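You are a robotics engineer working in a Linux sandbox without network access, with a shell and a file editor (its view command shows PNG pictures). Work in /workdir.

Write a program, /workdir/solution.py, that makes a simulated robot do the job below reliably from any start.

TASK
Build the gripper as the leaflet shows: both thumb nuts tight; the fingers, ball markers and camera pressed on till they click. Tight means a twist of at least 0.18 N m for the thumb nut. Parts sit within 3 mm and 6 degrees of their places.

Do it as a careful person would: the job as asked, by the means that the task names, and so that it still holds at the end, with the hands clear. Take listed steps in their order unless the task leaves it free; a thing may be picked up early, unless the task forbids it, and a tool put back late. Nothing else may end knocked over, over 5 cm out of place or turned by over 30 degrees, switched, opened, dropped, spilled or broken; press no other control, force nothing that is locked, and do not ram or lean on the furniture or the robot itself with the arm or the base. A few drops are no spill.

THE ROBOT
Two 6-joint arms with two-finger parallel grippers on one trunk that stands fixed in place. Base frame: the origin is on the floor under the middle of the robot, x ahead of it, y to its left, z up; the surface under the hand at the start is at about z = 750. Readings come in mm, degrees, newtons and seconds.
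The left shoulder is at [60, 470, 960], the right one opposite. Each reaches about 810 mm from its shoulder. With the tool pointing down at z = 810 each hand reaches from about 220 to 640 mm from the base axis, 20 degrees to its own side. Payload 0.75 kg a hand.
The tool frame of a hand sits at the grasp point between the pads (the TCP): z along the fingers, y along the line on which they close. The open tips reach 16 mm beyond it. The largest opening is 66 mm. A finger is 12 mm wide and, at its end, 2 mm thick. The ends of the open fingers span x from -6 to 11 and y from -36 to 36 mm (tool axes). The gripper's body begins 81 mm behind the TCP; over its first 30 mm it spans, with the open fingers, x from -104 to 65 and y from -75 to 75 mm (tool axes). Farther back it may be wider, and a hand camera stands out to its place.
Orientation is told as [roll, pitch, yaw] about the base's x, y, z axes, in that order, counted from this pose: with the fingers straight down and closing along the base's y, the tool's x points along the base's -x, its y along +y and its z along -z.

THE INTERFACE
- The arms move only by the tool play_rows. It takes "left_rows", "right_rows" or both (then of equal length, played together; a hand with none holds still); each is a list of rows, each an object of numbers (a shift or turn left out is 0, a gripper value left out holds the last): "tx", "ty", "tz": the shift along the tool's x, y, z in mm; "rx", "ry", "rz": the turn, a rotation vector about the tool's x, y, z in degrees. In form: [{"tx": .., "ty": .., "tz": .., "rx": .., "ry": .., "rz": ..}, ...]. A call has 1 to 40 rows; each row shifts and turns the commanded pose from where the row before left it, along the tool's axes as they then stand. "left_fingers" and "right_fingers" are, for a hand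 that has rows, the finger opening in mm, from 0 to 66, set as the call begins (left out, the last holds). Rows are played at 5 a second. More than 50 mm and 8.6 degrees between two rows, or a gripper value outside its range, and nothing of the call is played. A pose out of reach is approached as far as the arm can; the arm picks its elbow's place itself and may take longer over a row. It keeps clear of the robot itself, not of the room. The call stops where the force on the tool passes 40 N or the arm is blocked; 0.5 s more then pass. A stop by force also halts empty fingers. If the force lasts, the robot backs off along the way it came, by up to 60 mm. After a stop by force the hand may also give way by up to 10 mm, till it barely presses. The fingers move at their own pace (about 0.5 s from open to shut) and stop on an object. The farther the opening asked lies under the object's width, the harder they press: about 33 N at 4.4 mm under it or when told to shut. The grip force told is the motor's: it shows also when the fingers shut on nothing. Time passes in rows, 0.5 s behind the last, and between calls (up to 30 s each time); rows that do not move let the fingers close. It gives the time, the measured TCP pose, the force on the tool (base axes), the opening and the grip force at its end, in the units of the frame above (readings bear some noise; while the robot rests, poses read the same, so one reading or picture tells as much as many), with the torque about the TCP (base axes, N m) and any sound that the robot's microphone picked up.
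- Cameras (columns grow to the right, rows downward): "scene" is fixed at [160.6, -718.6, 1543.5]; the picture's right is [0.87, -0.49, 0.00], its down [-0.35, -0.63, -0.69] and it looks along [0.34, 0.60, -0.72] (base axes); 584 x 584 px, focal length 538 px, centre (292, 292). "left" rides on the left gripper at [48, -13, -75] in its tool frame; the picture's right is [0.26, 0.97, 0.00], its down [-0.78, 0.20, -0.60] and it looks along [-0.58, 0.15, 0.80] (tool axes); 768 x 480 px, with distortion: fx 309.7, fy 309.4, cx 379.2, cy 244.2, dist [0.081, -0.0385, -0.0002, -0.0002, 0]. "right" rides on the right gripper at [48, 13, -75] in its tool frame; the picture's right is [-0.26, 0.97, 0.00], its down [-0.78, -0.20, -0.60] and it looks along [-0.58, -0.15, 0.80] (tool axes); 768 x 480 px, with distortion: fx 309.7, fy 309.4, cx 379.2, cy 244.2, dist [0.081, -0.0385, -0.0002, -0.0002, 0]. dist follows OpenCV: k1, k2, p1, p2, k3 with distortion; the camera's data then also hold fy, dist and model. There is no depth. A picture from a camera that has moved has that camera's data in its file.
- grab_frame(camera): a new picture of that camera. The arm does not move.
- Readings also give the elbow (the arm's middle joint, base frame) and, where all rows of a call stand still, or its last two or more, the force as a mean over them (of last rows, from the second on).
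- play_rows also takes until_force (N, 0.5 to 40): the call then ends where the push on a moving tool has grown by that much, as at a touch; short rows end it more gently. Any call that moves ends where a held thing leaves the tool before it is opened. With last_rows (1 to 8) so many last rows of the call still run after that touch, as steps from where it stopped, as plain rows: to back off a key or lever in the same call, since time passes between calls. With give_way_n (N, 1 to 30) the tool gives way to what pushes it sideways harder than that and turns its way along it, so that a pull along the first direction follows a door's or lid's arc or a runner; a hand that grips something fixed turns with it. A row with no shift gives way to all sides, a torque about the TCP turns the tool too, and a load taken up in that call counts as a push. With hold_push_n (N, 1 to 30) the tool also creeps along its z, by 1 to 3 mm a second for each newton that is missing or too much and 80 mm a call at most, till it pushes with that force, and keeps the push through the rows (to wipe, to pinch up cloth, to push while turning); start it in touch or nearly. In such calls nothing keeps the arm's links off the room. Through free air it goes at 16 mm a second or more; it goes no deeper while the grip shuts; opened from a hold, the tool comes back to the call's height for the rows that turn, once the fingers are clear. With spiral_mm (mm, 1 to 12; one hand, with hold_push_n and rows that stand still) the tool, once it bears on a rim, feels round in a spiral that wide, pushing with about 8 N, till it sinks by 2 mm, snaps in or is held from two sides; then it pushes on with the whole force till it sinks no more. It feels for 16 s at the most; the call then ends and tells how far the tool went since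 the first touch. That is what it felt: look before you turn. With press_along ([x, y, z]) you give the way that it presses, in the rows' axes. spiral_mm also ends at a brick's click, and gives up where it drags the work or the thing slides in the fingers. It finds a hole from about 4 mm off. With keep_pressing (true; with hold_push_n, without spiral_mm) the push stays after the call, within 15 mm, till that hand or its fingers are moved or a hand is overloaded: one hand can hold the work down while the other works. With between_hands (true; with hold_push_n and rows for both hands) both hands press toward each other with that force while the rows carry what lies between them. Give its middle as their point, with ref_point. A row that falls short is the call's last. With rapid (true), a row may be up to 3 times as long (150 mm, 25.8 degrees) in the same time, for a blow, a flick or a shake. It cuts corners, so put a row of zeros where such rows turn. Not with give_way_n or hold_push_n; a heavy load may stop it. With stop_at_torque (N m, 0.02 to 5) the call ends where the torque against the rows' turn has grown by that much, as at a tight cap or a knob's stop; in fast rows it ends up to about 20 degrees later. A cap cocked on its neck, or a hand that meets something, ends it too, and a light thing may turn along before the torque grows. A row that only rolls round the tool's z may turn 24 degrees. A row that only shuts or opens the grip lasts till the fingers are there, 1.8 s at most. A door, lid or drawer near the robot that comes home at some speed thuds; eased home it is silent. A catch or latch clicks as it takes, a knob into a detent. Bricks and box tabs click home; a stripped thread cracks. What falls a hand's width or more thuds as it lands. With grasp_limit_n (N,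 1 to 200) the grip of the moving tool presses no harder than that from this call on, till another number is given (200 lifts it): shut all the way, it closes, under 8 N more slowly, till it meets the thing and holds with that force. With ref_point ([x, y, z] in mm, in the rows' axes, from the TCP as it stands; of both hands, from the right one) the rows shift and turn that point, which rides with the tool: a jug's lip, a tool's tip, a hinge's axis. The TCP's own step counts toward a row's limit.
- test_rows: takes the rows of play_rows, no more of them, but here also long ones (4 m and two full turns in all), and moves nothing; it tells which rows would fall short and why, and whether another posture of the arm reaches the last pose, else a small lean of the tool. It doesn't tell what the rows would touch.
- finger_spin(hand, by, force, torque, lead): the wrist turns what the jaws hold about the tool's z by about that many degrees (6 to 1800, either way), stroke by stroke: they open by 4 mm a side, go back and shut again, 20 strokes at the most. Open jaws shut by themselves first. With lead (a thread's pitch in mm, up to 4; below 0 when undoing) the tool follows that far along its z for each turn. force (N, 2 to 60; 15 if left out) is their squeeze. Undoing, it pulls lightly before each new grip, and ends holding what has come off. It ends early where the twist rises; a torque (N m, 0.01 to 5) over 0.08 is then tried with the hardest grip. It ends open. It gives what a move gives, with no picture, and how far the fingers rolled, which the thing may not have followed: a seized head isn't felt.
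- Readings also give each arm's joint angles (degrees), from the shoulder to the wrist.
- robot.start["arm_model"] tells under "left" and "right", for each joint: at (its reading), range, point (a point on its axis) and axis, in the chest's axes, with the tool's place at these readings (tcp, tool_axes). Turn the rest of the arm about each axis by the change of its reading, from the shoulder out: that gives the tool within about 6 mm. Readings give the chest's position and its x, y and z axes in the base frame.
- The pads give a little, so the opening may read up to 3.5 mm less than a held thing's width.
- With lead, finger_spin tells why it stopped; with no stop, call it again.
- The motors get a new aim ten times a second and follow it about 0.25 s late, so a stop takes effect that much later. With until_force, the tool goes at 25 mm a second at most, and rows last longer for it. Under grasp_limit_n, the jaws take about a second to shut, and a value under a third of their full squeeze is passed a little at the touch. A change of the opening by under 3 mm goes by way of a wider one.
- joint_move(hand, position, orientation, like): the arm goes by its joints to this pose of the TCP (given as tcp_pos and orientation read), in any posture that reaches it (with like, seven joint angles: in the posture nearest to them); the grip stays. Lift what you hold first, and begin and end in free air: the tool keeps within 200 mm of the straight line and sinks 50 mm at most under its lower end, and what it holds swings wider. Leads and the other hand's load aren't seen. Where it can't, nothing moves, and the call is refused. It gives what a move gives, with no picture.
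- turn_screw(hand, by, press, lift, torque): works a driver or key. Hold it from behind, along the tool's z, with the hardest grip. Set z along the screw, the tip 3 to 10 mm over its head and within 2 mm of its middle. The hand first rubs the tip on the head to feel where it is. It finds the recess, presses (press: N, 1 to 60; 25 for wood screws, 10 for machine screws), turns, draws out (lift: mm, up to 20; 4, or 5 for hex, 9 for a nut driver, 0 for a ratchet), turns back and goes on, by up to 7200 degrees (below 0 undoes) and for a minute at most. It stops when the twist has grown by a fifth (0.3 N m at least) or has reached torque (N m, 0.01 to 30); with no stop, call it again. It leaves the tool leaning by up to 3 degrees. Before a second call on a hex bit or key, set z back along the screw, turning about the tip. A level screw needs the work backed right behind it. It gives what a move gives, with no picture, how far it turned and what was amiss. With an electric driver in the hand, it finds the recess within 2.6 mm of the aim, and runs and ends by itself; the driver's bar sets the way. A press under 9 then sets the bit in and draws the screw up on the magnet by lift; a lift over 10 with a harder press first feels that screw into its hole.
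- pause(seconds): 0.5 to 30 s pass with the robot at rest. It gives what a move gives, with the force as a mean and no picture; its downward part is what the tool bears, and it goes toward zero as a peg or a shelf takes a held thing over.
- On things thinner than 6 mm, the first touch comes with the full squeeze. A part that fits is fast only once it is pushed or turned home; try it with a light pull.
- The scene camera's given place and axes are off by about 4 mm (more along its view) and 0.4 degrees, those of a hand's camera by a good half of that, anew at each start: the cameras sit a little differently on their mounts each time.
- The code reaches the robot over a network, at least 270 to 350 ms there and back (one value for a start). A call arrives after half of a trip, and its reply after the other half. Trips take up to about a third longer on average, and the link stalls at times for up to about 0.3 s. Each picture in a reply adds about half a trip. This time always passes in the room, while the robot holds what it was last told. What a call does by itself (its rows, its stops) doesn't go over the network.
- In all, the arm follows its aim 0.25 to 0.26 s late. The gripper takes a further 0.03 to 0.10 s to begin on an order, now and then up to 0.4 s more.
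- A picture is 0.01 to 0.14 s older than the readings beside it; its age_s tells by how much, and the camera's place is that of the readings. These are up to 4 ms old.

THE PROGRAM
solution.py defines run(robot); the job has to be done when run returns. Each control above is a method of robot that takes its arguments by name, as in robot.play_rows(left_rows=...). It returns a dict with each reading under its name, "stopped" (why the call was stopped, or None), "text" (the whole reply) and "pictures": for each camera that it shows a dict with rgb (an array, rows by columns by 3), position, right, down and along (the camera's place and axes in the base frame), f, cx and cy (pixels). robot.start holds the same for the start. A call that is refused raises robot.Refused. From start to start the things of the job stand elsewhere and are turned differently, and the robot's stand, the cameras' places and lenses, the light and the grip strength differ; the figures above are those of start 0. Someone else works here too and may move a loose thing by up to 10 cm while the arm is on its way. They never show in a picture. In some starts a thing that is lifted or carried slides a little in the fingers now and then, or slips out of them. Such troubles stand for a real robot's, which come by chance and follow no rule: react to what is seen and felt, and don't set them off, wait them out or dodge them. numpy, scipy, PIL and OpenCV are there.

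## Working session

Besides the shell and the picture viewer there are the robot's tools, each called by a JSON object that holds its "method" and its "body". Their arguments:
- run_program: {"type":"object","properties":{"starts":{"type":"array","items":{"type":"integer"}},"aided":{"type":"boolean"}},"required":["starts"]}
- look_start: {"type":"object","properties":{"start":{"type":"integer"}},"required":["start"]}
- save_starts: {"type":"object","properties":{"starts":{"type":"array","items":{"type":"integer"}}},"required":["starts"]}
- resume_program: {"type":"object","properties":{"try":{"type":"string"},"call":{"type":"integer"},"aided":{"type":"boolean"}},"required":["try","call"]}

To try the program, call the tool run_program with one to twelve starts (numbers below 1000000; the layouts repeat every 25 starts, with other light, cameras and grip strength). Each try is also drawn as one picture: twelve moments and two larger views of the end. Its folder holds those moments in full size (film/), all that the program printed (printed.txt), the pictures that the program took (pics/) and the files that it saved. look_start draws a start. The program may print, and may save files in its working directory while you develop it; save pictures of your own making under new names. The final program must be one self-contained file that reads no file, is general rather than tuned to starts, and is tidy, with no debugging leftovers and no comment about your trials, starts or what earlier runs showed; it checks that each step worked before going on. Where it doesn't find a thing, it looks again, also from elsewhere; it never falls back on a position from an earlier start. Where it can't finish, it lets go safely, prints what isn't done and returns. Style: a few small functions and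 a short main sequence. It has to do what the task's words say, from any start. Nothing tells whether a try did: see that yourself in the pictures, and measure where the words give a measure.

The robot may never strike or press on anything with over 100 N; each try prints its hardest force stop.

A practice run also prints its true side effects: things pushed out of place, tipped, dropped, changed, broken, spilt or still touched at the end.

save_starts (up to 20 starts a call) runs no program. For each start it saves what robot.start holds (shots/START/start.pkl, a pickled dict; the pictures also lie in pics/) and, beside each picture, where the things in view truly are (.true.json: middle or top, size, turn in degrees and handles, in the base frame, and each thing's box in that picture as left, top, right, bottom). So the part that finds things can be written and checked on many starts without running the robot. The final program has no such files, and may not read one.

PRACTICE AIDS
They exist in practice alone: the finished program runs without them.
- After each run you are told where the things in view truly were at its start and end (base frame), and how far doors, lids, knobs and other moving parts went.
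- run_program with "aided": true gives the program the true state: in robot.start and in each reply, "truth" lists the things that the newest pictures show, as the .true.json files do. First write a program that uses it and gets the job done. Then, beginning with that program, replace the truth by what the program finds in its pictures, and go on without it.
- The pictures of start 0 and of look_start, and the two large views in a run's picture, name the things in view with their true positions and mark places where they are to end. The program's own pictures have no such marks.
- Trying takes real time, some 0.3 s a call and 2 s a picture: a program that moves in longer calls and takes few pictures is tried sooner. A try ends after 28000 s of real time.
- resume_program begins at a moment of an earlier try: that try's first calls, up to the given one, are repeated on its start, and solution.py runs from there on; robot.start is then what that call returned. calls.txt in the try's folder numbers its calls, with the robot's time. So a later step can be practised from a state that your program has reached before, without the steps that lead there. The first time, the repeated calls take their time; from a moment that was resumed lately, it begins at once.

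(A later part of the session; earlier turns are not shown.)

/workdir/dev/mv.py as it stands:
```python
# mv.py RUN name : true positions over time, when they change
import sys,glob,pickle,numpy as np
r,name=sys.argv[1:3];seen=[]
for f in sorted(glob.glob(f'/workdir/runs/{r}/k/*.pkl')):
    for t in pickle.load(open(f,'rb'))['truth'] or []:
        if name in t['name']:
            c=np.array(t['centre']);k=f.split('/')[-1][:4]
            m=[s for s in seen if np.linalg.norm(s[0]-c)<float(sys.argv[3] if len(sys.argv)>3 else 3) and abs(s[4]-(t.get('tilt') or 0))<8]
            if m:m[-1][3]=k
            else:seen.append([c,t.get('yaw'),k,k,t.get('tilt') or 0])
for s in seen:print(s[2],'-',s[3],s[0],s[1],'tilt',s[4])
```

{"method": "run_program", "body": {"starts": [300,304,308,309,310,313,315,317,318,319,320,321], "aided": true}}

```text
start 300: the program ran to its end; ended at 1720 s after 712 calls; force stops 0; side effects: none; picture: runs/028_start300/film.png
truly, at the start (base frame, mm): gripper base middle [430.0, 14.0, 789.0], turned 0.0 degrees; stepper motor middle [390.0, 377.0, 777.0], turned 72.0 degrees; driver board middle [457.0, 250.0, 769.0], turned -90.0 degrees; guide deck middle [611.0, 365.0, 773.0], turned -91.0 degrees; brass pinion middle [777.0, -351.0, 762.0], turned 60.0 degrees; slotted cover middle [531.0, 290.0, 769.0], turned -90.0 degrees; toothed rack middle [539.0, -247.0, 770.0], turned 132.0 degrees; toothed rack middle [520.0, -148.0, 770.0], turned 74.0 degrees; thumb nut middle [411.0, -509.0, 761.0], turned 99.0 degrees; thumb nut middle [507.0, -425.0, 761.0], turned 74.0 degrees; gripper finger middle [592.0, -151.0, 781.0], turned -113.0 degrees; gripper finger middle [544.0, -505.0, 785.0], turned 149.0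 degrees; ball marker middle [777.0, -411.0, 775.0], turned -70.0 degrees; ball marker middle [688.0, -319.0, 775.0], turned 129.0 degrees; wrist camera middle [582.0, -398.0, 772.0], turned 155.0 degrees; finger tray middle [502.0, -453.0, 756.0], turned -90.0 degrees
truly, at the end (base frame, mm): gripper base middle [300.0, -26.0, 789.0], turned 90.0 degrees; stepper motor middle [299.0, -27.0, 789.0], turned 0.0 degrees; driver board middle [276.0, -27.0, 777.0], turned -90.0 degrees; guide deck middle [299.0, -27.0, 804.0], turned 90.0 degrees; brass pinion middle [299.0, -27.0, 814.0], turned -107.0 degrees; slotted cover middle [300.0, -27.0, 816.0], turned -90.0 degrees; toothed rack middle [315.0, -21.0, 823.0], turned 90.0 degrees; toothed rack middle [283.0, -33.0, 823.0], turned -90.0 degrees; thumb nut middle [300.0, -101.0, 827.0], turned -140.0 degrees; thumb nut middle [300.0, 49.0, 827.0], turned 142.0 degrees; gripper finger middle [296.0, -53.0, 859.0], turned -89.0 degrees; gripper finger middle [302.0, -2.0, 859.0], turned 91.0 degrees; ball marker middle [253.0, -76.0, 792.0], turned 63.0 degrees; ball marker middle [253.0, 24.0, 792.0], turned 140.0 degrees; wrist camera middle [346.0, -26.0, 798.0], turned 91.0 degrees; table scale tare button middle [444.0, 520.0, 769.0], slid to -0.0 (shut 0.0, open 2.0)
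truly, parts that move: table scale tare button slides from 0 (shut) to 2 (open) mm: -0 at the start, -0 to -0 on the way, -0 at the end; test lamp switch turns from -7 (shut) to 7 (open) degrees: 7 at the start, 7 to 7 on the way, 7 at the end; mailer box lid turns from 0 (shut) to 125 (open) degrees: -0 at the start, -0 to -0 on the way, -0 at the end
The rack: it is not where it was.
The cover: it lies otherwise than it seemed.
The finger: it is not where it was.
The gripper is built.

start 304: the program ran to its end; ended at 1633 s after 682 calls; force stops 0; side effects: none; picture: runs/028_start304/film.png
truly, at the start (base frame, mm): gripper base middle [396.0, 197.0, 789.0], turned 131.0 degrees; stepper motor middle [509.0, 363.0, 777.0], turned -58.0 degrees; driver board middle [451.0, 467.0, 769.0], turned -102.0 degrees; guide deck middle [667.0, 530.0, 771.0], turned -2.0 degrees; brass pinion middle [707.0, -184.0, 762.0], turned -27.0 degrees; slotted cover middle [531.0, 491.0, 769.0], turned -102.0 degrees; toothed rack middle [589.0, 52.0, 770.0], turned 64.0 degrees; toothed rack middle [532.0, -55.0, 770.0], turned -21.0 degrees; thumb nut middle [455.0, -20.0, 757.0], turned -51.0 degrees; thumb nut middle [561.0, -403.0, 757.0], turned -22.0 degrees; gripper finger middle [395.0, -84.0, 781.0], turned 170.0 degrees; gripper finger middle [439.0, -315.0, 785.0], turned 77.0 degrees; ball marker middle [393.0, 29.0, 775.0], turned -141.0 degrees; ball marker middle [510.0, -367.0, 775.0], turned -120.0 degrees; wrist camera middle [540.0, -207.0, 772.0], turned 138.0 degrees; finger tray middle [535.0, -230.0, 756.0], turned -90.0 degrees
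truly, at the end (base frame, mm): gripper base middle [294.0, -25.0, 789.0], turned 93.0 degrees; stepper motor middle [294.0, -25.0, 789.0], turned -86.0 degrees; guide deck middle [293.0, -25.0, 804.0], turned -87.0 degrees; brass pinion middle [293.0, -25.0, 814.0], turned 36.0 degrees; slotted cover middle [294.0, -25.0, 816.0], turned -87.0 degrees; toothed rack middle [309.0, -15.0, 823.0], turned 94.0 degrees; toothed rack middle [278.0, -34.0, 823.0], turned -85.0 degrees; thumb nut middle [290.0, 50.0, 827.0], turned -135.0 degrees; thumb nut middle [298.0, -100.0, 827.0], turned 80.0 degrees; gripper finger middle [295.0, 4.0, 859.0], turned 94.0 degrees; gripper finger middle [292.0, -53.0, 859.0], turned -85.0 degrees; ball marker middle [250.0, -78.0, 792.0], turned 162.0 degrees; ball marker middle [244.0, 22.0, 792.0], turned -122.0 degrees; wrist camera middle [340.0, -22.0, 798.0], turned -86.0 degrees; table scale tare button middle [444.0, 720.0, 769.0], slid to -0.0 (shut 0.0, open 2.0); motor tray middle [534.0, 490.0, 758.0], turned -102.0 degrees
truly, parts that move: table scale tare button slides from 0 (shut) to 2 (open) mm: -0 at the start, -0 to -0 on the way, -0 at the end; test lamp switch turns from -7 (shut) to 7 (open) degrees: 7 at the start, 7 to 7 on the way, 7 at the end; tracker power switch turns from -7 (shut) to 7 (open) degrees: -7 at the start, -7 to -7 on the way, -7 at the end
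The pinion: it slipped out of the jaws.
The gripper is built.

start 308: the program ran to its end; ended at 1557 s after 669 calls; force stops 0; side effects: none; picture: runs/028_start308/film.png
truly, at the start (base frame, mm): gripper base middle [418.0, -120.0, 789.0], turned -72.0 degrees; stepper motor middle [490.0, 148.0, 777.0], turned -135.0 degrees; driver board middle [470.0, 273.0, 769.0], turned -76.0 degrees; guide deck middle [612.0, 350.0, 774.0], turned -76.0 degrees; brass pinion middle [445.0, -613.0, 762.0], turned -104.0 degrees; slotted cover middle [532.0, 330.0, 769.0], turned -76.0 degrees; toothed rack middle [521.0, -274.0, 770.0], turned -23.0 degrees; toothed rack middle [505.0, -467.0, 774.0], turned 141.0 degrees; thumb nut middle [596.0, -158.0, 757.0], turned 159.0 degrees; thumb nut middle [405.0, -306.0, 757.0], turned -14.0 degrees; gripper finger middle [563.0, -572.0, 781.0], turned -107.0 degrees; gripper finger middle [594.0, -301.0, 781.0], turned 77.0 degrees; ball marker middle [761.0, -408.0, 775.0], turned 150.0 degrees; ball marker middle [723.0, -468.0, 775.0], turned 92.0 degrees; wrist camera middle [678.0, -327.0, 768.0], turned -150.0 degrees; motor tray middle [536.0, 331.0, 758.0], turned -76.0 degrees
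truly, at the end (base frame, mm): gripper base middle [301.0, -43.0, 789.0], turned -90.0 degrees; driver board middle [325.0, -44.0, 777.0], turned 89.0 degrees; guide deck middle [301.0, -44.0, 804.0], turned 90.0 degrees; brass pinion middle [301.0, -44.0, 814.0], turned -108.0 degrees; slotted cover middle [301.0, -44.0, 816.0], turned -90.0 degrees; toothed rack middle [285.0, -52.0, 823.0], turned -89.0 degrees; toothed rack middle [317.0, -36.0, 823.0], turned 90.0 degrees; thumb nut middle [302.0, 32.0, 827.0], turned -37.0 degrees; thumb nut middle [301.0, -118.0, 827.0], turned 159.0 degrees; gripper finger middle [304.0, -17.0, 859.0], turned 90.0 degrees; gripper finger middle [298.0, -72.0, 859.0], turned -89.0 degrees; ball marker middle [349.0, 7.0, 792.0], turned -61.0 degrees; ball marker middle [348.0, -93.0, 792.0], turned -88.0 degrees; wrist camera middle [255.0, -43.0, 798.0], turned -90.0 degrees; table scale middle [530.0, 575.0, 759.0], turned -90.0 degrees
truly, parts that move: table scale tare button slides from 0 (shut) to 2 (open) mm: -0 at the start, -0 to -0 on the way, -0 at the end; test lamp switch turns from -7 (shut) to 7 (open) degrees: 7 at the start, 7 to 7 on the way, 7 at the end
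The thumb nut: it slipped out of the jaws.
The thumb nut: it does not get tight.
The thumb nut: it does not get tight.
The gripper is built.

start 309: the program ran to its end; ended at 1444 s after 606 calls; force stops 0; side effects: none; picture: runs/028_start309/film.png
truly, at the start (base frame, mm): gripper base middle [461.0, -59.0, 789.0], turned -176.0 degrees; stepper motor middle [481.0, 142.0, 777.0], turned -72.0 degrees; driver board middle [435.0, 299.0, 769.0], turned -92.0 degrees; guide deck middle [592.0, 334.0, 774.0], turned -92.0 degrees; brass pinion middle [612.0, -499.0, 766.0], turned -98.0 degrees; slotted cover middle [510.0, 337.0, 769.0], turned -92.0 degrees; toothed rack middle [601.0, -161.0, 770.0], turned 175.0 degrees; toothed rack middle [572.0, -281.0, 770.0], turned 3.0 degrees; thumb nut middle [730.0, -398.0, 757.0], turned 164.0 degrees; thumb nut middle [626.0, -364.0, 761.0], turned 96.0 degrees; gripper finger middle [659.0, -560.0, 781.0], turned -23.0 degrees; gripper finger middle [392.0, -451.0, 781.0], turned 164.0 degrees; ball marker middle [391.0, -371.0, 775.0], turned 6.0 degrees; wrist camera middle [541.0, -630.0, 768.0], turned -35.0 degrees; motor tray middle [514.0, 336.0, 758.0], turned -92.0 degrees; finger tray middle [535.0, -430.0, 756.0], turned -90.0 degrees
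truly, at the end (base frame, mm): gripper base middle [290.0, -43.0, 789.0], turned -90.0 degrees; stepper motor middle [290.0, -42.0, 789.0], turned 90.0 degrees; guide deck middle [290.0, -43.0, 804.0], turned -90.0 degrees; brass pinion middle [289.0, -43.0, 814.0], turned 45.0 degrees; slotted cover middle [290.0, -43.0, 816.0], turned -90.0 degrees; toothed rack middle [274.0, -54.0, 823.0], turned -90.0 degrees; toothed rack middle [306.0, -41.0, 823.0], turned 90.0 degrees; thumb nut middle [290.0, 32.0, 827.0], turned 36.0 degrees; thumb nut middle [290.0, -118.0, 827.0], turned -159.0 degrees; gripper finger middle [287.0, -73.0, 859.0], turned -89.0 degrees; gripper finger middle [293.0, -22.0, 859.0], turned 90.0 degrees; ball marker middle [337.0, 7.0, 792.0], turned -68.0 degrees; ball marker middle [337.0, -93.0, 792.0], turned 124.0 degrees; wrist camera middle [244.0, -43.0, 798.0], turned 90.0 degrees; table scale tare button middle [444.0, 520.0, 769.0], slid to -0.0 (shut 0.0, open 2.0); table scale middle [530.0, 575.0, 759.0], turned -90.0 degrees
truly, parts that move: table scale tare button slides from 0 (shut) to 2 (open) mm: -0 at the start, -0 to -0 on the way, -0 at the end; test lamp switch turns from -7 (shut) to 7 (open) degrees: 7 at the start, 7 to 7 on the way, 7 at the end
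The gripper is built.

start 310: the program ran to its end; ended at 1508 s after 627 calls; force stops 0; side effects: none; picture: runs/028_start310/film.png
truly, at the start (base frame, mm): gripper base middle [435.0, 51.0, 789.0], turned 161.0 degrees; stepper motor middle [595.0, 137.0, 777.0], turned -161.0 degrees; driver board middle [445.0, 259.0, 769.0], turned -75.0 degrees; guide deck middle [585.0, 338.0, 774.0], turned -75.0 degrees; brass pinion middle [480.0, -182.0, 762.0], turned 173.0 degrees; slotted cover middle [506.0, 317.0, 769.0], turned -75.0 degrees; toothed rack middle [751.0, -351.0, 770.0], turned -99.0 degrees; toothed rack middle [442.0, -570.0, 770.0], turned -25.0 degrees; thumb nut middle [497.0, -249.0, 757.0], turned 65.0 degrees; thumb nut middle [447.0, -381.0, 761.0], turned 1.0 degrees; gripper finger middle [554.0, -191.0, 781.0], turned 147.0 degrees; gripper finger middle [482.0, -495.0, 785.0], turned 75.0 degrees; ball marker middle [610.0, -508.0, 779.0], turned -98.0 degrees; ball marker middle [462.0, -431.0, 779.0], turned -16.0 degrees; wrist camera middle [479.0, -627.0, 768.0], turned -29.0 degrees; finger tray middle [522.0, -421.0, 756.0], turned -91.0 degrees
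truly, at the end (base frame, mm): gripper base middle [284.0, -16.0, 789.0], turned -88.0 degrees; stepper motor middle [284.0, -16.0, 789.0], turned -178.0 degrees; guide deck middle [283.0, -16.0, 804.0], turned -88.0 degrees; brass pinion middle [283.0, -16.0, 814.0], turned -74.0 degrees; slotted cover middle [284.0, -16.0, 816.0], turned 92.0 degrees; toothed rack middle [268.0, -25.0, 823.0], turned -87.0 degrees; toothed rack middle [299.0, -6.0, 823.0], turned 91.0 degrees; thumb nut middle [286.0, -91.0, 827.0], turned 95.0 degrees; thumb nut middle [282.0, 59.0, 827.0], turned -121.0 degrees; gripper finger middle [286.0, 13.0, 859.0], turned 91.0 degrees; gripper finger middle [282.0, -44.0, 859.0], turned -86.0 degrees; ball marker middle [332.0, -65.0, 792.0], turned 83.0 degrees; ball marker middle [330.0, 35.0, 792.0], turned 133.0 degrees; wrist camera middle [238.0, -17.0, 798.0], turned 92.0 degrees; table scale tare button middle [444.0, 520.0, 769.0], slid to -0.0 (shut 0.0, open 2.0); table scale middle [530.0, 575.0, 759.0], turned -90.0 degrees
truly, parts that move: table scale tare button slides from 0 (shut) to 2 (open) mm: -0 at the start, -0 to -0 on the way, -0 at the end; test lamp switch turns from -7 (shut) to 7 (open) degrees: 7 at the start, 7 to 7 on the way, 7 at the end
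The thumb nut: it does not get tight.
The ball marker: it lies otherwise than it seemed.
The gripper is built.

start 313: the program ran to its end; ended at 1646 s after 643 calls; force stops 0; side effects: none; picture: runs/028_start313/film.png
truly, at the start (base frame, mm): gripper base middle [457.0, 39.0, 789.0], turned 66.0 degrees; stepper motor middle [396.0, 368.0, 777.0], turned 107.0 degrees; driver board middle [457.0, 350.0, 769.0], turned -90.0 degrees; guide deck middle [613.0, 390.0, 774.0], turned -90.0 degrees; brass pinion middle [600.0, -131.0, 762.0], turned -180.0 degrees; slotted cover middle [531.0, 390.0, 769.0], turned -90.0 degrees; toothed rack middle [612.0, -469.0, 770.0], turned -76.0 degrees; toothed rack middle [744.0, -367.0, 770.0], turned -50.0 degrees; thumb nut middle [707.0, -289.0, 757.0], turned 92.0 degrees; thumb nut middle [475.0, -165.0, 757.0], turned 155.0 degrees; gripper finger middle [393.0, -180.0, 781.0], turned -90.0 degrees; gripper finger middle [482.0, -411.0, 785.0], turned -22.0 degrees; ball marker middle [716.0, -235.0, 775.0], turned 91.0 degrees; ball marker middle [589.0, -525.0, 775.0], turned 168.0 degrees; wrist camera middle [466.0, -493.0, 768.0], turned 105.0 degrees; motor tray middle [535.0, 390.0, 758.0], turned -90.0 degrees
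truly, at the end (base frame, mm): gripper base middle [306.0, -27.0, 789.0], turned 93.0 degrees; driver board middle [283.0, -28.0, 777.0], turned 93.0 degrees; guide deck middle [306.0, -27.0, 804.0], turned 93.0 degrees; brass pinion middle [305.0, -26.0, 814.0], turned -146.0 degrees; slotted cover middle [306.0, -27.0, 816.0], turned -87.0 degrees; toothed rack middle [289.0, -36.0, 822.0], turned -87.0 degrees; toothed rack middle [323.0, -17.0, 822.0], turned 93.0 degrees; thumb nut middle [321.0, -246.0, 757.0], turned 18.0 degrees; gripper finger middle [393.0, -180.0, 781.0], turned -90.0 degrees; gripper finger middle [482.0, -411.0, 785.0], turned -22.0 degrees; ball marker middle [716.0, -235.0, 775.0], turned 91.0 degrees; ball marker middle [589.0, -525.0, 775.0], turned 168.0 degrees; table scale tare button middle [444.0, 620.0, 769.0], slid to -0.0 (shut 0.0, open 2.0); table scale middle [530.0, 675.0, 759.0], turned -90.0 degrees
truly, parts that move: table scale tare button slides from 0 (shut) to 2 (open) mm: -0 at the start, -0 to -0 on the way, -0 at the end; test lamp switch turns from -7 (shut) to 7 (open) degrees: 7 at the start, 7 to 7 on the way, 7 at the end; tracker power switch turns from -7 (shut) to 7 (open) degrees: -7 at the start, -7 to -7 on the way, -7 at the end; log key slides from 0 (shut) to 5 (open) mm: -0 at the start, -0 to -0 on the way, -0 at the end
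The thumb nut: it does not get tight.
The thumb nut: it is not where it was.
failed at 7
Not done: thumb nut, thumb nut, finger, finger, ball marker, ball marker, camera.

start 315: the program ran to its end; ended at 1738 s after 724 calls; force stops 0; side effects: none; picture: runs/028_start315/film.png
truly, at the start (base frame, mm): gripper base middle [455.0, -100.0, 789.0], turned -164.0 degrees; stepper motor middle [507.0, 399.0, 781.0], turned -60.0 degrees; driver board middle [500.0, 342.0, 769.0], turned -90.0 degrees; guide deck middle [726.0, 446.0, 769.0], turned -168.0 degrees; brass pinion middle [455.0, -541.0, 762.0], turned -63.0 degrees; slotted cover middle [574.0, 383.0, 769.0], turned -90.0 degrees; toothed rack middle [478.0, -420.0, 774.0], turned 84.0 degrees; toothed rack middle [792.0, -444.0, 770.0], turned 127.0 degrees; thumb nut middle [608.0, -135.0, 757.0], turned -102.0 degrees; thumb nut middle [655.0, -204.0, 757.0], turned -171.0 degrees; gripper finger middle [763.0, -242.0, 781.0], turned -106.0 degrees; gripper finger middle [540.0, -550.0, 781.0], turned 70.0 degrees; ball marker middle [602.0, -288.0, 779.0], turned 76.0 degrees; ball marker middle [619.0, -560.0, 775.0], turned 28.0 degrees; wrist camera middle [597.0, -222.0, 768.0], turned 128.0 degrees
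truly, at the end (base frame, mm): gripper base middle [286.0, -44.0, 789.0], turned -91.0 degrees; stepper motor middle [286.0, -44.0, 789.0], turned 90.0 degrees; guide deck middle [286.0, -45.0, 804.0], turned 89.0 degrees; brass pinion middle [286.0, -44.0, 814.0], turned 104.0 degrees; slotted cover middle [286.0, -44.0, 816.0], turned -91.0 degrees; toothed rack middle [302.0, -37.0, 823.0], turned 89.0 degrees; toothed rack middle [270.0, -55.0, 823.0], turned -89.0 degrees; thumb nut middle [288.0, 31.0, 827.0], turned -131.0 degrees; thumb nut middle [285.0, -119.0, 827.0], turned 33.0 degrees; gripper finger middle [283.0, -75.0, 859.0], turned -89.0 degrees; gripper finger middle [289.0, -17.0, 859.0], turned 90.0 degrees; ball marker middle [334.0, 5.0, 792.0], turned 104.0 degrees; ball marker middle [332.0, -95.0, 792.0], turned -149.0 degrees; wrist camera middle [240.0, -44.0, 798.0], turned 89.0 degrees; table scale tare button middle [494.0, 570.0, 769.0], slid to -0.0 (shut 0.0, open 2.0)
truly, parts that move: table scale tare button slides from 0 (shut) to 2 (open) mm: -0 at the start, -0 to -0 on the way, -0 at the end; test lamp switch turns from -7 (shut) to 7 (open) degrees: 7 at the start, 7 to 7 on the way, 7 at the end
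The thumb nut: it lies otherwise than it seemed.
The thumb nut: it slipped out of the jaws.
The ball marker: it lies otherwise than it seemed.
The gripper is built.

start 317: the program ran to its end; ended at 1608 s after 659 calls; force stops 0; side effects: none; picture: runs/028_start317/film.png
truly, at the start (base frame, mm): gripper base middle [512.0, -66.0, 789.0], turned 0.0 degrees; stepper motor middle [507.0, 165.0, 777.0], turned 75.0 degrees; driver board middle [507.0, 250.0, 769.0], turned -90.0 degrees; guide deck middle [470.0, 436.0, 758.0], turned 176.0 degrees; brass pinion middle [593.0, -239.0, 762.0], turned 26.0 degrees; slotted cover middle [581.0, 290.0, 769.0], turned -90.0 degrees; toothed rack middle [500.0, -284.0, 770.0], turned 173.0 degrees; toothed rack middle [773.0, -445.0, 770.0], turned -3.0 degrees; thumb nut middle [647.0, -417.0, 761.0], turned -175.0 degrees; thumb nut middle [444.0, -538.0, 757.0], turned -73.0 degrees; gripper finger middle [600.0, -469.0, 785.0], turned -136.0 degrees; gripper finger middle [501.0, -584.0, 781.0], turned -71.0 degrees; ball marker middle [505.0, -206.0, 775.0], turned -5.0 degrees; ball marker middle [465.0, -158.0, 775.0], turned 51.0 degrees; wrist camera middle [572.0, -625.0, 768.0], turned 37.0 degrees; finger tray middle [585.0, -430.0, 756.0], turned -90.0 degrees
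truly, at the end (base frame, mm): gripper base middle [306.0, -50.0, 789.0], turned 93.0 degrees; stepper motor middle [305.0, -50.0, 789.0], turned 3.0 degrees; guide deck middle [306.0, -51.0, 804.0], turned 93.0 degrees; brass pinion middle [306.0, -50.0, 814.0], turned -73.0 degrees; slotted cover middle [306.0, -51.0, 816.0], turned -87.0 degrees; toothed rack middle [290.0, -60.0, 823.0], turned -87.0 degrees; toothed rack middle [321.0, -43.0, 823.0], turned 93.0 degrees; thumb nut middle [302.0, 25.0, 827.0], turned -81.0 degrees; thumb nut middle [309.0, -125.0, 827.0], turned 25.0 degrees; gripper finger middle [307.0, -24.0, 859.0], turned 93.0 degrees; gripper finger middle [304.0, -78.0, 859.0], turned -86.0 degrees; ball marker middle [261.0, -102.0, 792.0], turned -33.0 degrees; ball marker middle [256.0, -3.0, 792.0], turned 10.0 degrees; wrist camera middle [351.0, -48.0, 798.0], turned -87.0 degrees
truly, parts that move: table scale tare button slides from 0 (shut) to 2 (open) mm: -0 at the start, -0 to -0 on the way, -0 at the end; test lamp switch turns from -7 (shut) to 7 (open) degrees: 7 at the start, 7 to 7 on the way, 7 at the end
The gripper is built.

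start 318: the program ran to its end; ended at 1475 s after 487 calls; force stops 0; side effects: grip deck is still touched; grip rack1 is still touched; picture: runs/028_start318/film.png
truly, at the start (base frame, mm): gripper base middle [405.0, -59.0, 789.0], turned -103.0 degrees; stepper motor middle [397.0, 111.0, 777.0], turned -17.0 degrees; driver board middle [461.0, 248.0, 769.0], turned -76.0 degrees; guide deck middle [629.0, 306.0, 774.0], turned -77.0 degrees; brass pinion middle [588.0, -614.0, 762.0], turned 35.0 degrees; slotted cover middle [524.0, 304.0, 769.0], turned -76.0 degrees; toothed rack middle [586.0, -189.0, 770.0], turned -103.0 degrees; toothed rack middle [705.0, -356.0, 770.0], turned 21.0 degrees; thumb nut middle [543.0, -211.0, 757.0], turned -5.0 degrees; thumb nut middle [762.0, -430.0, 757.0], turned 125.0 degrees; gripper finger middle [513.0, -381.0, 785.0], turned -87.0 degrees; gripper finger middle [428.0, -574.0, 781.0], turned -64.0 degrees; ball marker middle [495.0, -213.0, 775.0], turned -143.0 degrees; ball marker middle [394.0, -448.0, 775.0], turned 160.0 degrees; wrist camera middle [508.0, -484.0, 772.0], turned 58.0 degrees; finger tray middle [535.0, -430.0, 756.0], turned -90.0 degrees
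truly, at the end (base frame, mm): gripper base middle [290.0, -40.0, 789.0], turned -90.0 degrees; stepper motor middle [289.0, -41.0, 789.0], turned -90.0 degrees; driver board middle [314.0, -40.0, 777.0], turned 91.0 degrees; guide deck middle [216.0, -539.0, 1060.0], turned -178.0 degrees; brass pinion middle [222.0, -538.0, 1070.0], turned 9.0 degrees; slotted cover middle [524.0, 304.0, 769.0], turned -76.0 degrees; toothed rack middle [234.0, -521.0, 1079.0], turned 180.0 degrees; toothed rack middle [221.0, -555.0, 1080.0], turned 2.0 degrees; thumb nut middle [543.0, -211.0, 757.0], turned -5.0 degrees; thumb nut middle [762.0, -430.0, 757.0], turned 125.0 degrees; gripper finger middle [513.0, -381.0, 785.0], turned -87.0 degrees; gripper finger middle [428.0, -574.0, 781.0], turned -64.0 degrees; ball marker middle [495.0, -213.0, 775.0], turned -143.0 degrees; ball marker middle [394.0, -448.0, 775.0], turned 160.0 degrees; wrist camera middle [508.0, -484.0, 772.0], turned 58.0 degrees; table scale tare button middle [444.0, 520.0, 769.0], slid to -0.0 (shut 0.0, open 2.0)
truly, parts that move: table scale tare button slides from 0 (shut) to 2 (open) mm: -0 at the start, -0 to -0 on the way, -0 at the end; test lamp switch turns from -7 (shut) to 7 (open) degrees: 7 at the start, 7 to 7 on the way, 7 at the end
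The rack: it does not sit in its place.
The rack: the base was not found.
The rack: the base was not found.
failed at 5
Not done: rack, cover, thumb nut, thumb nut, finger, finger, ball marker, ball marker, camera.

start 319: the program ran to its end; ended at 1568 s after 653 calls; force stops 0; side effects: none; picture: runs/028_start319/film.png
truly, at the start (base frame, mm): gripper base middle [499.0, 123.0, 789.0], turned -20.0 degrees; stepper motor middle [541.0, 569.0, 777.0], turned -3.0 degrees; driver board middle [491.0, 377.0, 769.0], turned -91.0 degrees; guide deck middle [648.0, 413.0, 774.0], turned -91.0 degrees; brass pinion middle [498.0, -219.0, 766.0], turned -25.0 degrees; slotted cover middle [566.0, 415.0, 769.0], turned -91.0 degrees; toothed rack middle [538.0, -36.0, 770.0], turned -75.0 degrees; toothed rack middle [648.0, -299.0, 774.0], turned -72.0 degrees; thumb nut middle [559.0, -356.0, 761.0], turned 19.0 degrees; thumb nut middle [617.0, -445.0, 757.0], turned -150.0 degrees; gripper finger middle [482.0, -306.0, 785.0], turned 21.0 degrees; gripper finger middle [468.0, -442.0, 781.0], turned -22.0 degrees; ball marker middle [599.0, -339.0, 779.0], turned 13.0 degrees; ball marker middle [500.0, -106.0, 775.0], turned 77.0 degrees; wrist camera middle [522.0, -432.0, 768.0], turned 23.0 degrees; finger tray middle [585.0, -280.0, 756.0], turned -90.0 degrees
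truly, at the end (base frame, mm): gripper base middle [295.0, -33.0, 789.0], turned 93.0 degrees; stepper motor middle [295.0, -33.0, 789.0], turned -177.0 degrees; guide deck middle [295.0, -33.0, 804.0], turned 93.0 degrees; brass pinion middle [295.0, -33.0, 814.0], turned 108.0 degrees; slotted cover middle [295.0, -33.0, 816.0], turned -87.0 degrees; toothed rack middle [310.0, -23.0, 823.0], turned 93.0 degrees; toothed rack middle [280.0, -44.0, 823.0], turned -87.0 degrees; thumb nut middle [299.0, -107.0, 827.0], turned 103.0 degrees; thumb nut middle [291.0, 42.0, 827.0], turned -56.0 degrees; gripper finger middle [296.0, -4.0, 859.0], turned 92.0 degrees; gripper finger middle [294.0, -63.0, 859.0], turned -87.0 degrees; ball marker middle [250.0, -85.0, 792.0], turned 1.0 degrees; ball marker middle [245.0, 15.0, 792.0], turned 36.0 degrees; wrist camera middle [341.0, -30.0, 798.0], turned 93.0 degrees; table scale tare button middle [494.0, 670.0, 769.0], slid to -0.0 (shut 0.0, open 2.0)
truly, parts that move: table scale tare button slides from 0 (shut) to 2 (open) mm: -0 at the start, -0 to -0 on the way, -0 at the end; test lamp switch turns from -7 (shut) to 7 (open) degrees: 7 at the start, 7 to 7 on the way, 7 at the end; tracker power switch turns from -7 (shut) to 7 (open) degrees: -7 at the start, -7 to -7 on the way, -7 at the end
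The gripper is built.

start 320: the program ran to its end; ended at 1576 s after 642 calls; force stops 0; side effects: none; picture: runs/028_start320/film.png
truly, at the start (base frame, mm): gripper base middle [451.0, 37.0, 789.0], turned -59.0 degrees; stepper motor middle [440.0, 268.0, 777.0], turned -67.0 degrees; driver board middle [450.0, 431.0, 769.0], turned -78.0 degrees; guide deck middle [594.0, 503.0, 774.0], turned -78.0 degrees; brass pinion middle [503.0, -426.0, 762.0], turned -19.0 degrees; slotted cover middle [514.0, 486.0, 769.0], turned -78.0 degrees; toothed rack middle [438.0, -461.0, 770.0], turned 122.0 degrees; toothed rack middle [453.0, -120.0, 770.0], turned 7.0 degrees; thumb nut middle [697.0, -202.0, 757.0], turned 67.0 degrees; thumb nut middle [604.0, -135.0, 757.0], turned 47.0 degrees; gripper finger middle [733.0, -319.0, 781.0], turned -161.0 degrees; gripper finger middle [517.0, -248.0, 785.0], turned 72.0 degrees; ball marker middle [395.0, -123.0, 775.0], turned 93.0 degrees; ball marker middle [748.0, -214.0, 775.0], turned -40.0 degrees; wrist camera middle [393.0, -262.0, 768.0], turned -111.0 degrees; finger tray middle [535.0, -280.0, 756.0], turned -90.0 degrees
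truly, at the end (base frame, mm): gripper base middle [266.0, -30.0, 789.0], turned -92.0 degrees; stepper motor middle [267.0, -30.0, 789.0], turned 88.0 degrees; guide deck middle [267.0, -30.0, 804.0], turned 88.0 degrees; brass pinion middle [267.0, -30.0, 814.0], turned -99.0 degrees; slotted cover middle [266.0, -30.0, 816.0], turned -92.0 degrees; toothed rack middle [251.0, -38.0, 823.0], turned -92.0 degrees; toothed rack middle [283.0, -22.0, 823.0], turned 88.0 degrees; thumb nut middle [269.0, 45.0, 827.0], turned -32.0 degrees; thumb nut middle [264.0, -105.0, 827.0], turned -115.0 degrees; gripper finger middle [263.0, -58.0, 859.0], turned -91.0 degrees; gripper finger middle [271.0, -2.0, 859.0], turned 90.0 degrees; ball marker middle [312.0, -81.0, 792.0], turned -133.0 degrees; ball marker middle [748.0, -214.0, 775.0], turned -40.0 degrees; wrist camera middle [220.0, -28.0, 798.0], turned 89.0 degrees; motor tray middle [517.0, 487.0, 758.0], turned -78.0 degrees
truly, parts that move: table scale tare button slides from 0 (shut) to 2 (open) mm: -0 at the start, -0 to -0 on the way, -0 at the end; test lamp switch turns from -7 (shut) to 7 (open) degrees: 7 at the start, 7 to 7 on the way, 7 at the end; tracker power switch turns from -7 (shut) to 7 (open) degrees: -7 at the start, -7 to -7 on the way, -7 at the end
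The ball marker: there is no way to take it.
The ball marker: there is no way to take it.
The ball marker: there is no way to take it.
The ball marker: there is no way to take it.
The ball marker: there is no way to take it.
The ball marker: there is no way to take it.
The ball marker: there is no way to take it.
skipped 12
Not done: ball marker.

start 321: the program ran to its end; ended at 1788 s after 891 calls; force stops 0; side effects: none; picture: runs/028_start321/film.png
truly, at the start (base frame, mm): gripper base middle [531.0, -122.0, 789.0], turned 90.0 degrees; stepper motor middle [571.0, 61.0, 777.0], turned 144.0 degrees; driver board middle [433.0, 306.0, 769.0], turned -88.0 degrees; guide deck middle [646.0, 311.0, 767.0], turned -88.0 degrees; brass pinion middle [435.0, -255.0, 762.0], turned -163.0 degrees; slotted cover middle [506.0, 349.0, 769.0], turned -88.0 degrees; toothed rack middle [602.0, -408.0, 774.0], turned 173.0 degrees; toothed rack middle [686.0, -413.0, 770.0], turned 4.0 degrees; thumb nut middle [731.0, -255.0, 757.0], turned 20.0 degrees; thumb nut middle [692.0, -312.0, 757.0], turned -27.0 degrees; gripper finger middle [562.0, -304.0, 785.0], turned -170.0 degrees; gripper finger middle [791.0, -392.0, 781.0], turned 37.0 degrees; ball marker middle [374.0, -295.0, 775.0], turned 55.0 degrees; ball marker middle [477.0, -305.0, 779.0], turned 170.0 degrees; wrist camera middle [520.0, -575.0, 768.0], turned -171.0 degrees; finger tray middle [535.0, -380.0, 756.0], turned -90.0 degrees
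truly, at the end (base frame, mm): gripper base middle [302.0, -45.0, 789.0], turned 88.0 degrees; stepper motor middle [302.0, -45.0, 789.0], turned 88.0 degrees; guide deck middle [302.0, -45.0, 804.0], turned 88.0 degrees; brass pinion middle [302.0, -45.0, 814.0], turned -140.0 degrees; slotted cover middle [302.0, -44.0, 816.0], turned -92.0 degrees; toothed rack middle [284.0, -53.0, 822.0], turned -92.0 degrees; toothed rack middle [319.0, -41.0, 822.0], turned 87.0 degrees; thumb nut middle [731.0, -255.0, 757.0], turned 20.0 degrees; thumb nut middle [300.0, -119.0, 827.0], turned 6.0 degrees; gripper finger middle [560.0, -304.0, 785.0], turned -171.0 degrees; gripper finger middle [791.0, -392.0, 781.0], turned 37.0 degrees; ball marker middle [374.0, -295.0, 775.0], turned 55.0 degrees; ball marker middle [475.0, -305.0, 779.0], turned 169.0 degrees; wrist camera middle [520.0, -575.0, 768.0], turned -171.0 degrees; table scale middle [530.0, 625.0, 759.0], turned -90.0 degrees
truly, parts that move: table scale tare button slides from 0 (shut) to 2 (open) mm: -0 at the start, -0 to -0 on the way, -0 at the end; test lamp switch turns from -7 (shut) to 7 (open) degrees: 7 at the start, 7 to 7 on the way, 7 at the end
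The deck: it lies otherwise than it seemed.
The thumb nut: it slipped out of the jaws.
The thumb nut: it does not get tight.
The thumb nut: it does not get tight.
failed at 7
Not done: thumb nut, thumb nut, finger, finger, ball marker, ball marker, camera.
```

```bash
cd /workdir; cat > dev/f.sh <<'E'
#!/bin/bash
grep -v "sweep\|loose\|SAVED\|stops so far" | sed 's/np.float64//g; s/np.True_/T/g; s/  */ /g; s/\[ /[/g; s/ \]/]/g' | cut -c1-${W:-150}
E
chmod +x dev/f.sh; sed -n '/===== 7/,$p' runs/028_start313/log.txt | dev/f.sh | head -60; python dev/mv.py 028_start313 nut 3
```

```text
360|847 ===== 7 thumb nut wall 1186
360|847 plans [((1.9), 8, 'right', 0, 25, 45, [474.0, -164.0, 759.0], T), ((10.0), None, 'right', -30, 25, 45, [707.0, -284.0, 759.0], T)]
364|863 refit thumb nut [(0.67)] [-1.03 3.25 -2.54 -0.03 -0.01 0.06] True off 5
366|868 creep 3.77 [-2.3 3.01 -1.54 0.32 -0.33 -0.42]
367|870 creep 0.9 [0.23 0.85 -1.13 -0.02 0.15 0.28]
368|870 refit thumb nut [(0.67)] [0.29 -0.45 -0.42 0.04 0.09 0.14] True off 4
370|875 at grasp [-0.07 -0.22 0.18 0.1 -0.09 -0.17] gap 23.8 25
372|877 load thumb nut [0.79] [-0.37 0.31 -0.11 -0.09 -0.09 -0.02] gap 23.8
374|885 load thumb nut [0.81] [0.12 0.01 -0.15 -0.01 -0.15 -0.] gap 23.8
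374|885 base right 0.66 [0.69 -1.44 0.38 -0.21 -0.38 -0.54] 3.5
374|885 line 2.25 [2.26 0.22 -14.9 -0.36 0.02 -0.59]
375|888 creep 2.58 [2.68 0.1 -1.09 0.05 -0.24 0.52]
376|890 creep 0.51 [0.45 0.03 0.61 -0.08 0.14 0.12]
377|890 load thumb nut [0.81] [-0.02 -0.03 0.02 -0.02 -0.02 0.] gap 23.8
377|890 base right 0.64 [-0.02 -1.15 0.23 -0.09 -0.27 -0.27] 2.2
377|890 line 0.45 [-0.32 0.33 0.77 -0.12 0.18 -0.14]
379|893 load thumb nut [0.81] [-0.13 -0.07 -0.07 -0.01 1. 0.] gap 23.8
379|893 base right 0.63 [-0.14 0.15 -0.52 -0.04 -0.07 0.09] 1.0
379|893 at [-0.63 -1.59 7.8 1.06 0.28 0.03]
380|899 bear 2.5 2.5 [0.84 -2.16 8.11 -0.27 -0.22 0.03] [-6.2, -8.0, 1.1] False
381|899 load thumb nut [0.8] [-0.01 -0.03 -0.1 -0.02 0.81 0.] gap 23.8
381|899 base right 0.62 [-0.02 0.19 -0.18 -0.24 -0.07 -0.03] 1.3
381|899 at [0.56 -1.59 7.95 0.37 -0.34 0.06]
382|905 bear 2.5 4 [1.13 -3.08 7.97 -0.23 -0.4 0.06] [-7.2, -9.4, 5.2] False
383|905 load thumb nut [0.8] [0.04 0.02 -0.14 -0.01 0.49 -0.] gap 23.8
383|905 base right 0.61 [-0.07 -0.03 -0.14 -0.17 -0.05 0.05] 0.7
383|905 at [1.17 -3.09 8.06 0.28 -0.4 0.02]
386|909 load thumb nut [0.82] [0.01 -0.01 -0.08 0. 0.17 0.] gap 23.8
386|909 base right 0.65 [0.28 0.76 -0.48 -0.06 -0.17 0.19] 1.8
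386|909 line 2.06 [-1.01 -2.08 -13.92 0.05 0.22 -0.43]
387|912 creep 0.65 [-0.12 -0.59 -1.34 0.17 0.04 -0.32]
388|912 load thumb nut [0.83] [0.07 -0.01 -0.15 0.03 0.09 -0.] gap 23.8
388|912 base right 0.61 [-0.16 -0.26 -0.29 -0.17 -0.05 -0.01] 0.9
388|912 line 0.65 [-0.18 -0.56 -1.24 0.23 -0.02 -0.33]
390|914 load thumb nut [0.84] [0.02 0.04 -0.03 -0.02 0.2 -0.] gap 23.8
390|914 base right 0.63 [-0.14 0.03 -0.34 -0.19 -0.06 0.03] 1.2
390|914 at [-0.09 -0.86 8.57 0.13 0.06 -0.2]
391|919 stroke True 2124 [-3.58 0.38 29.44] 23.8 [-0.08, 0.04, 0.1]
392|923 back [-2.05 0.25 0.47 1.55 -2.01 0.01]
393|926 creep 0.38 [0.12 -0.36 -0.3 0.17 0.28 0.08]
394|930 stroke True 1888 [-1.01 0.92 21.28] 5.0 [-0.09, 0.02, 0.15]
395|931 tighten 142 0.05 0.11 5.0 [307.93 -99.14 838.45]
398|935 base right 0.71 [-0.75 1.18 -0.55 0.53 -0.05 0.29] 5.6
398|935 TROUBLE thumb nut it does not get tight
398|935 plans [((2.0), 8, 'right', 0, 25, 45, [308.0, -100.0, 827.0], T)]
401|944 refit thumb nut [(0.04)] [-1.05 -3.71 -0.5 -3.6 3.94 0.3] True off 268
401|944 TROUBLE thumb nut it is not where it was
404|957 base left 0.69 [0.49 0.48 -0.52 -0.01 0.06 0.04] 0.8
407|972 base right 0.75 [-0.57 0.04 0.02 -0.21 -0.01 0.01] 0.9
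410|986 base left 0.74 [0.82 -0.77 0.1 -0.18 0.06 -0.07] 1.0
413|1001 base right 0.66 [0.16 0.66 1.17 0.03 0.1 -0.05] 4.3
621|1586 plans [((10.0), None, 'right', -30, 25, 45, [703.0, -281.0, 758.0], T)]
624|1599 refit thumb nut [(0.85)] [1.43 -1.93 -1.61 0.02 0.21 -0.89] True off 7
626|1604 creep 4.96 [4.53 3.72 1.58 -0.16 0.72 -0.23]
627|1606 creep 2.0 [0.01 1.84 1.64 -0.09 0.43 -0.34]
628|1608 creep 1.49 [1.42 -1.13 0.44 -0.03 -0.29 0.16]
629|1608 refit thumb nut [(0.82)] [-0.4 -0.06 -2.07 0.04 0.26 -1.45] True off 7
631|1613 at grasp [-0.76 -3.91 -0.29 0.22 -0.02 0.34] gap 24.0 25
633|1615 load thumb nut [0.85] [0.04 0.16 0.31 -0.45 -0.11 0.39] gap 24.0
635|1623 load thumb nut [0.88] [0.13 -0.01 0.04 -0.08 -0.09 0.04] gap 23.8
0007 - 0629 [ 707. -289.  757.] 92.0 tilt 0
0007 - 0368 [ 475. -165.  757.] 155.0 tilt 0
0372 - 0372 [ 473. -167.  800.] 154.0 tilt 1
0374 - 0374 [ 311. -102.  851.] -98.0 tilt 1
0377 - 0388 [ 309. -101.  836.] -98.0 tilt 1
0383 - 0390 [ 306. -101.  834.] -99.0 tilt 1
0386 - 0386 [309. -99. 850.] -99.0 tilt 1
0398 - 0635 [ 182. -327.  763.] -100.0 tilt 85
0633 - 0633 [ 705. -292.  796.] 90.0 tilt 1
0635 - 0635 [ 324. -244.  785.] 18.0 tilt 2
```

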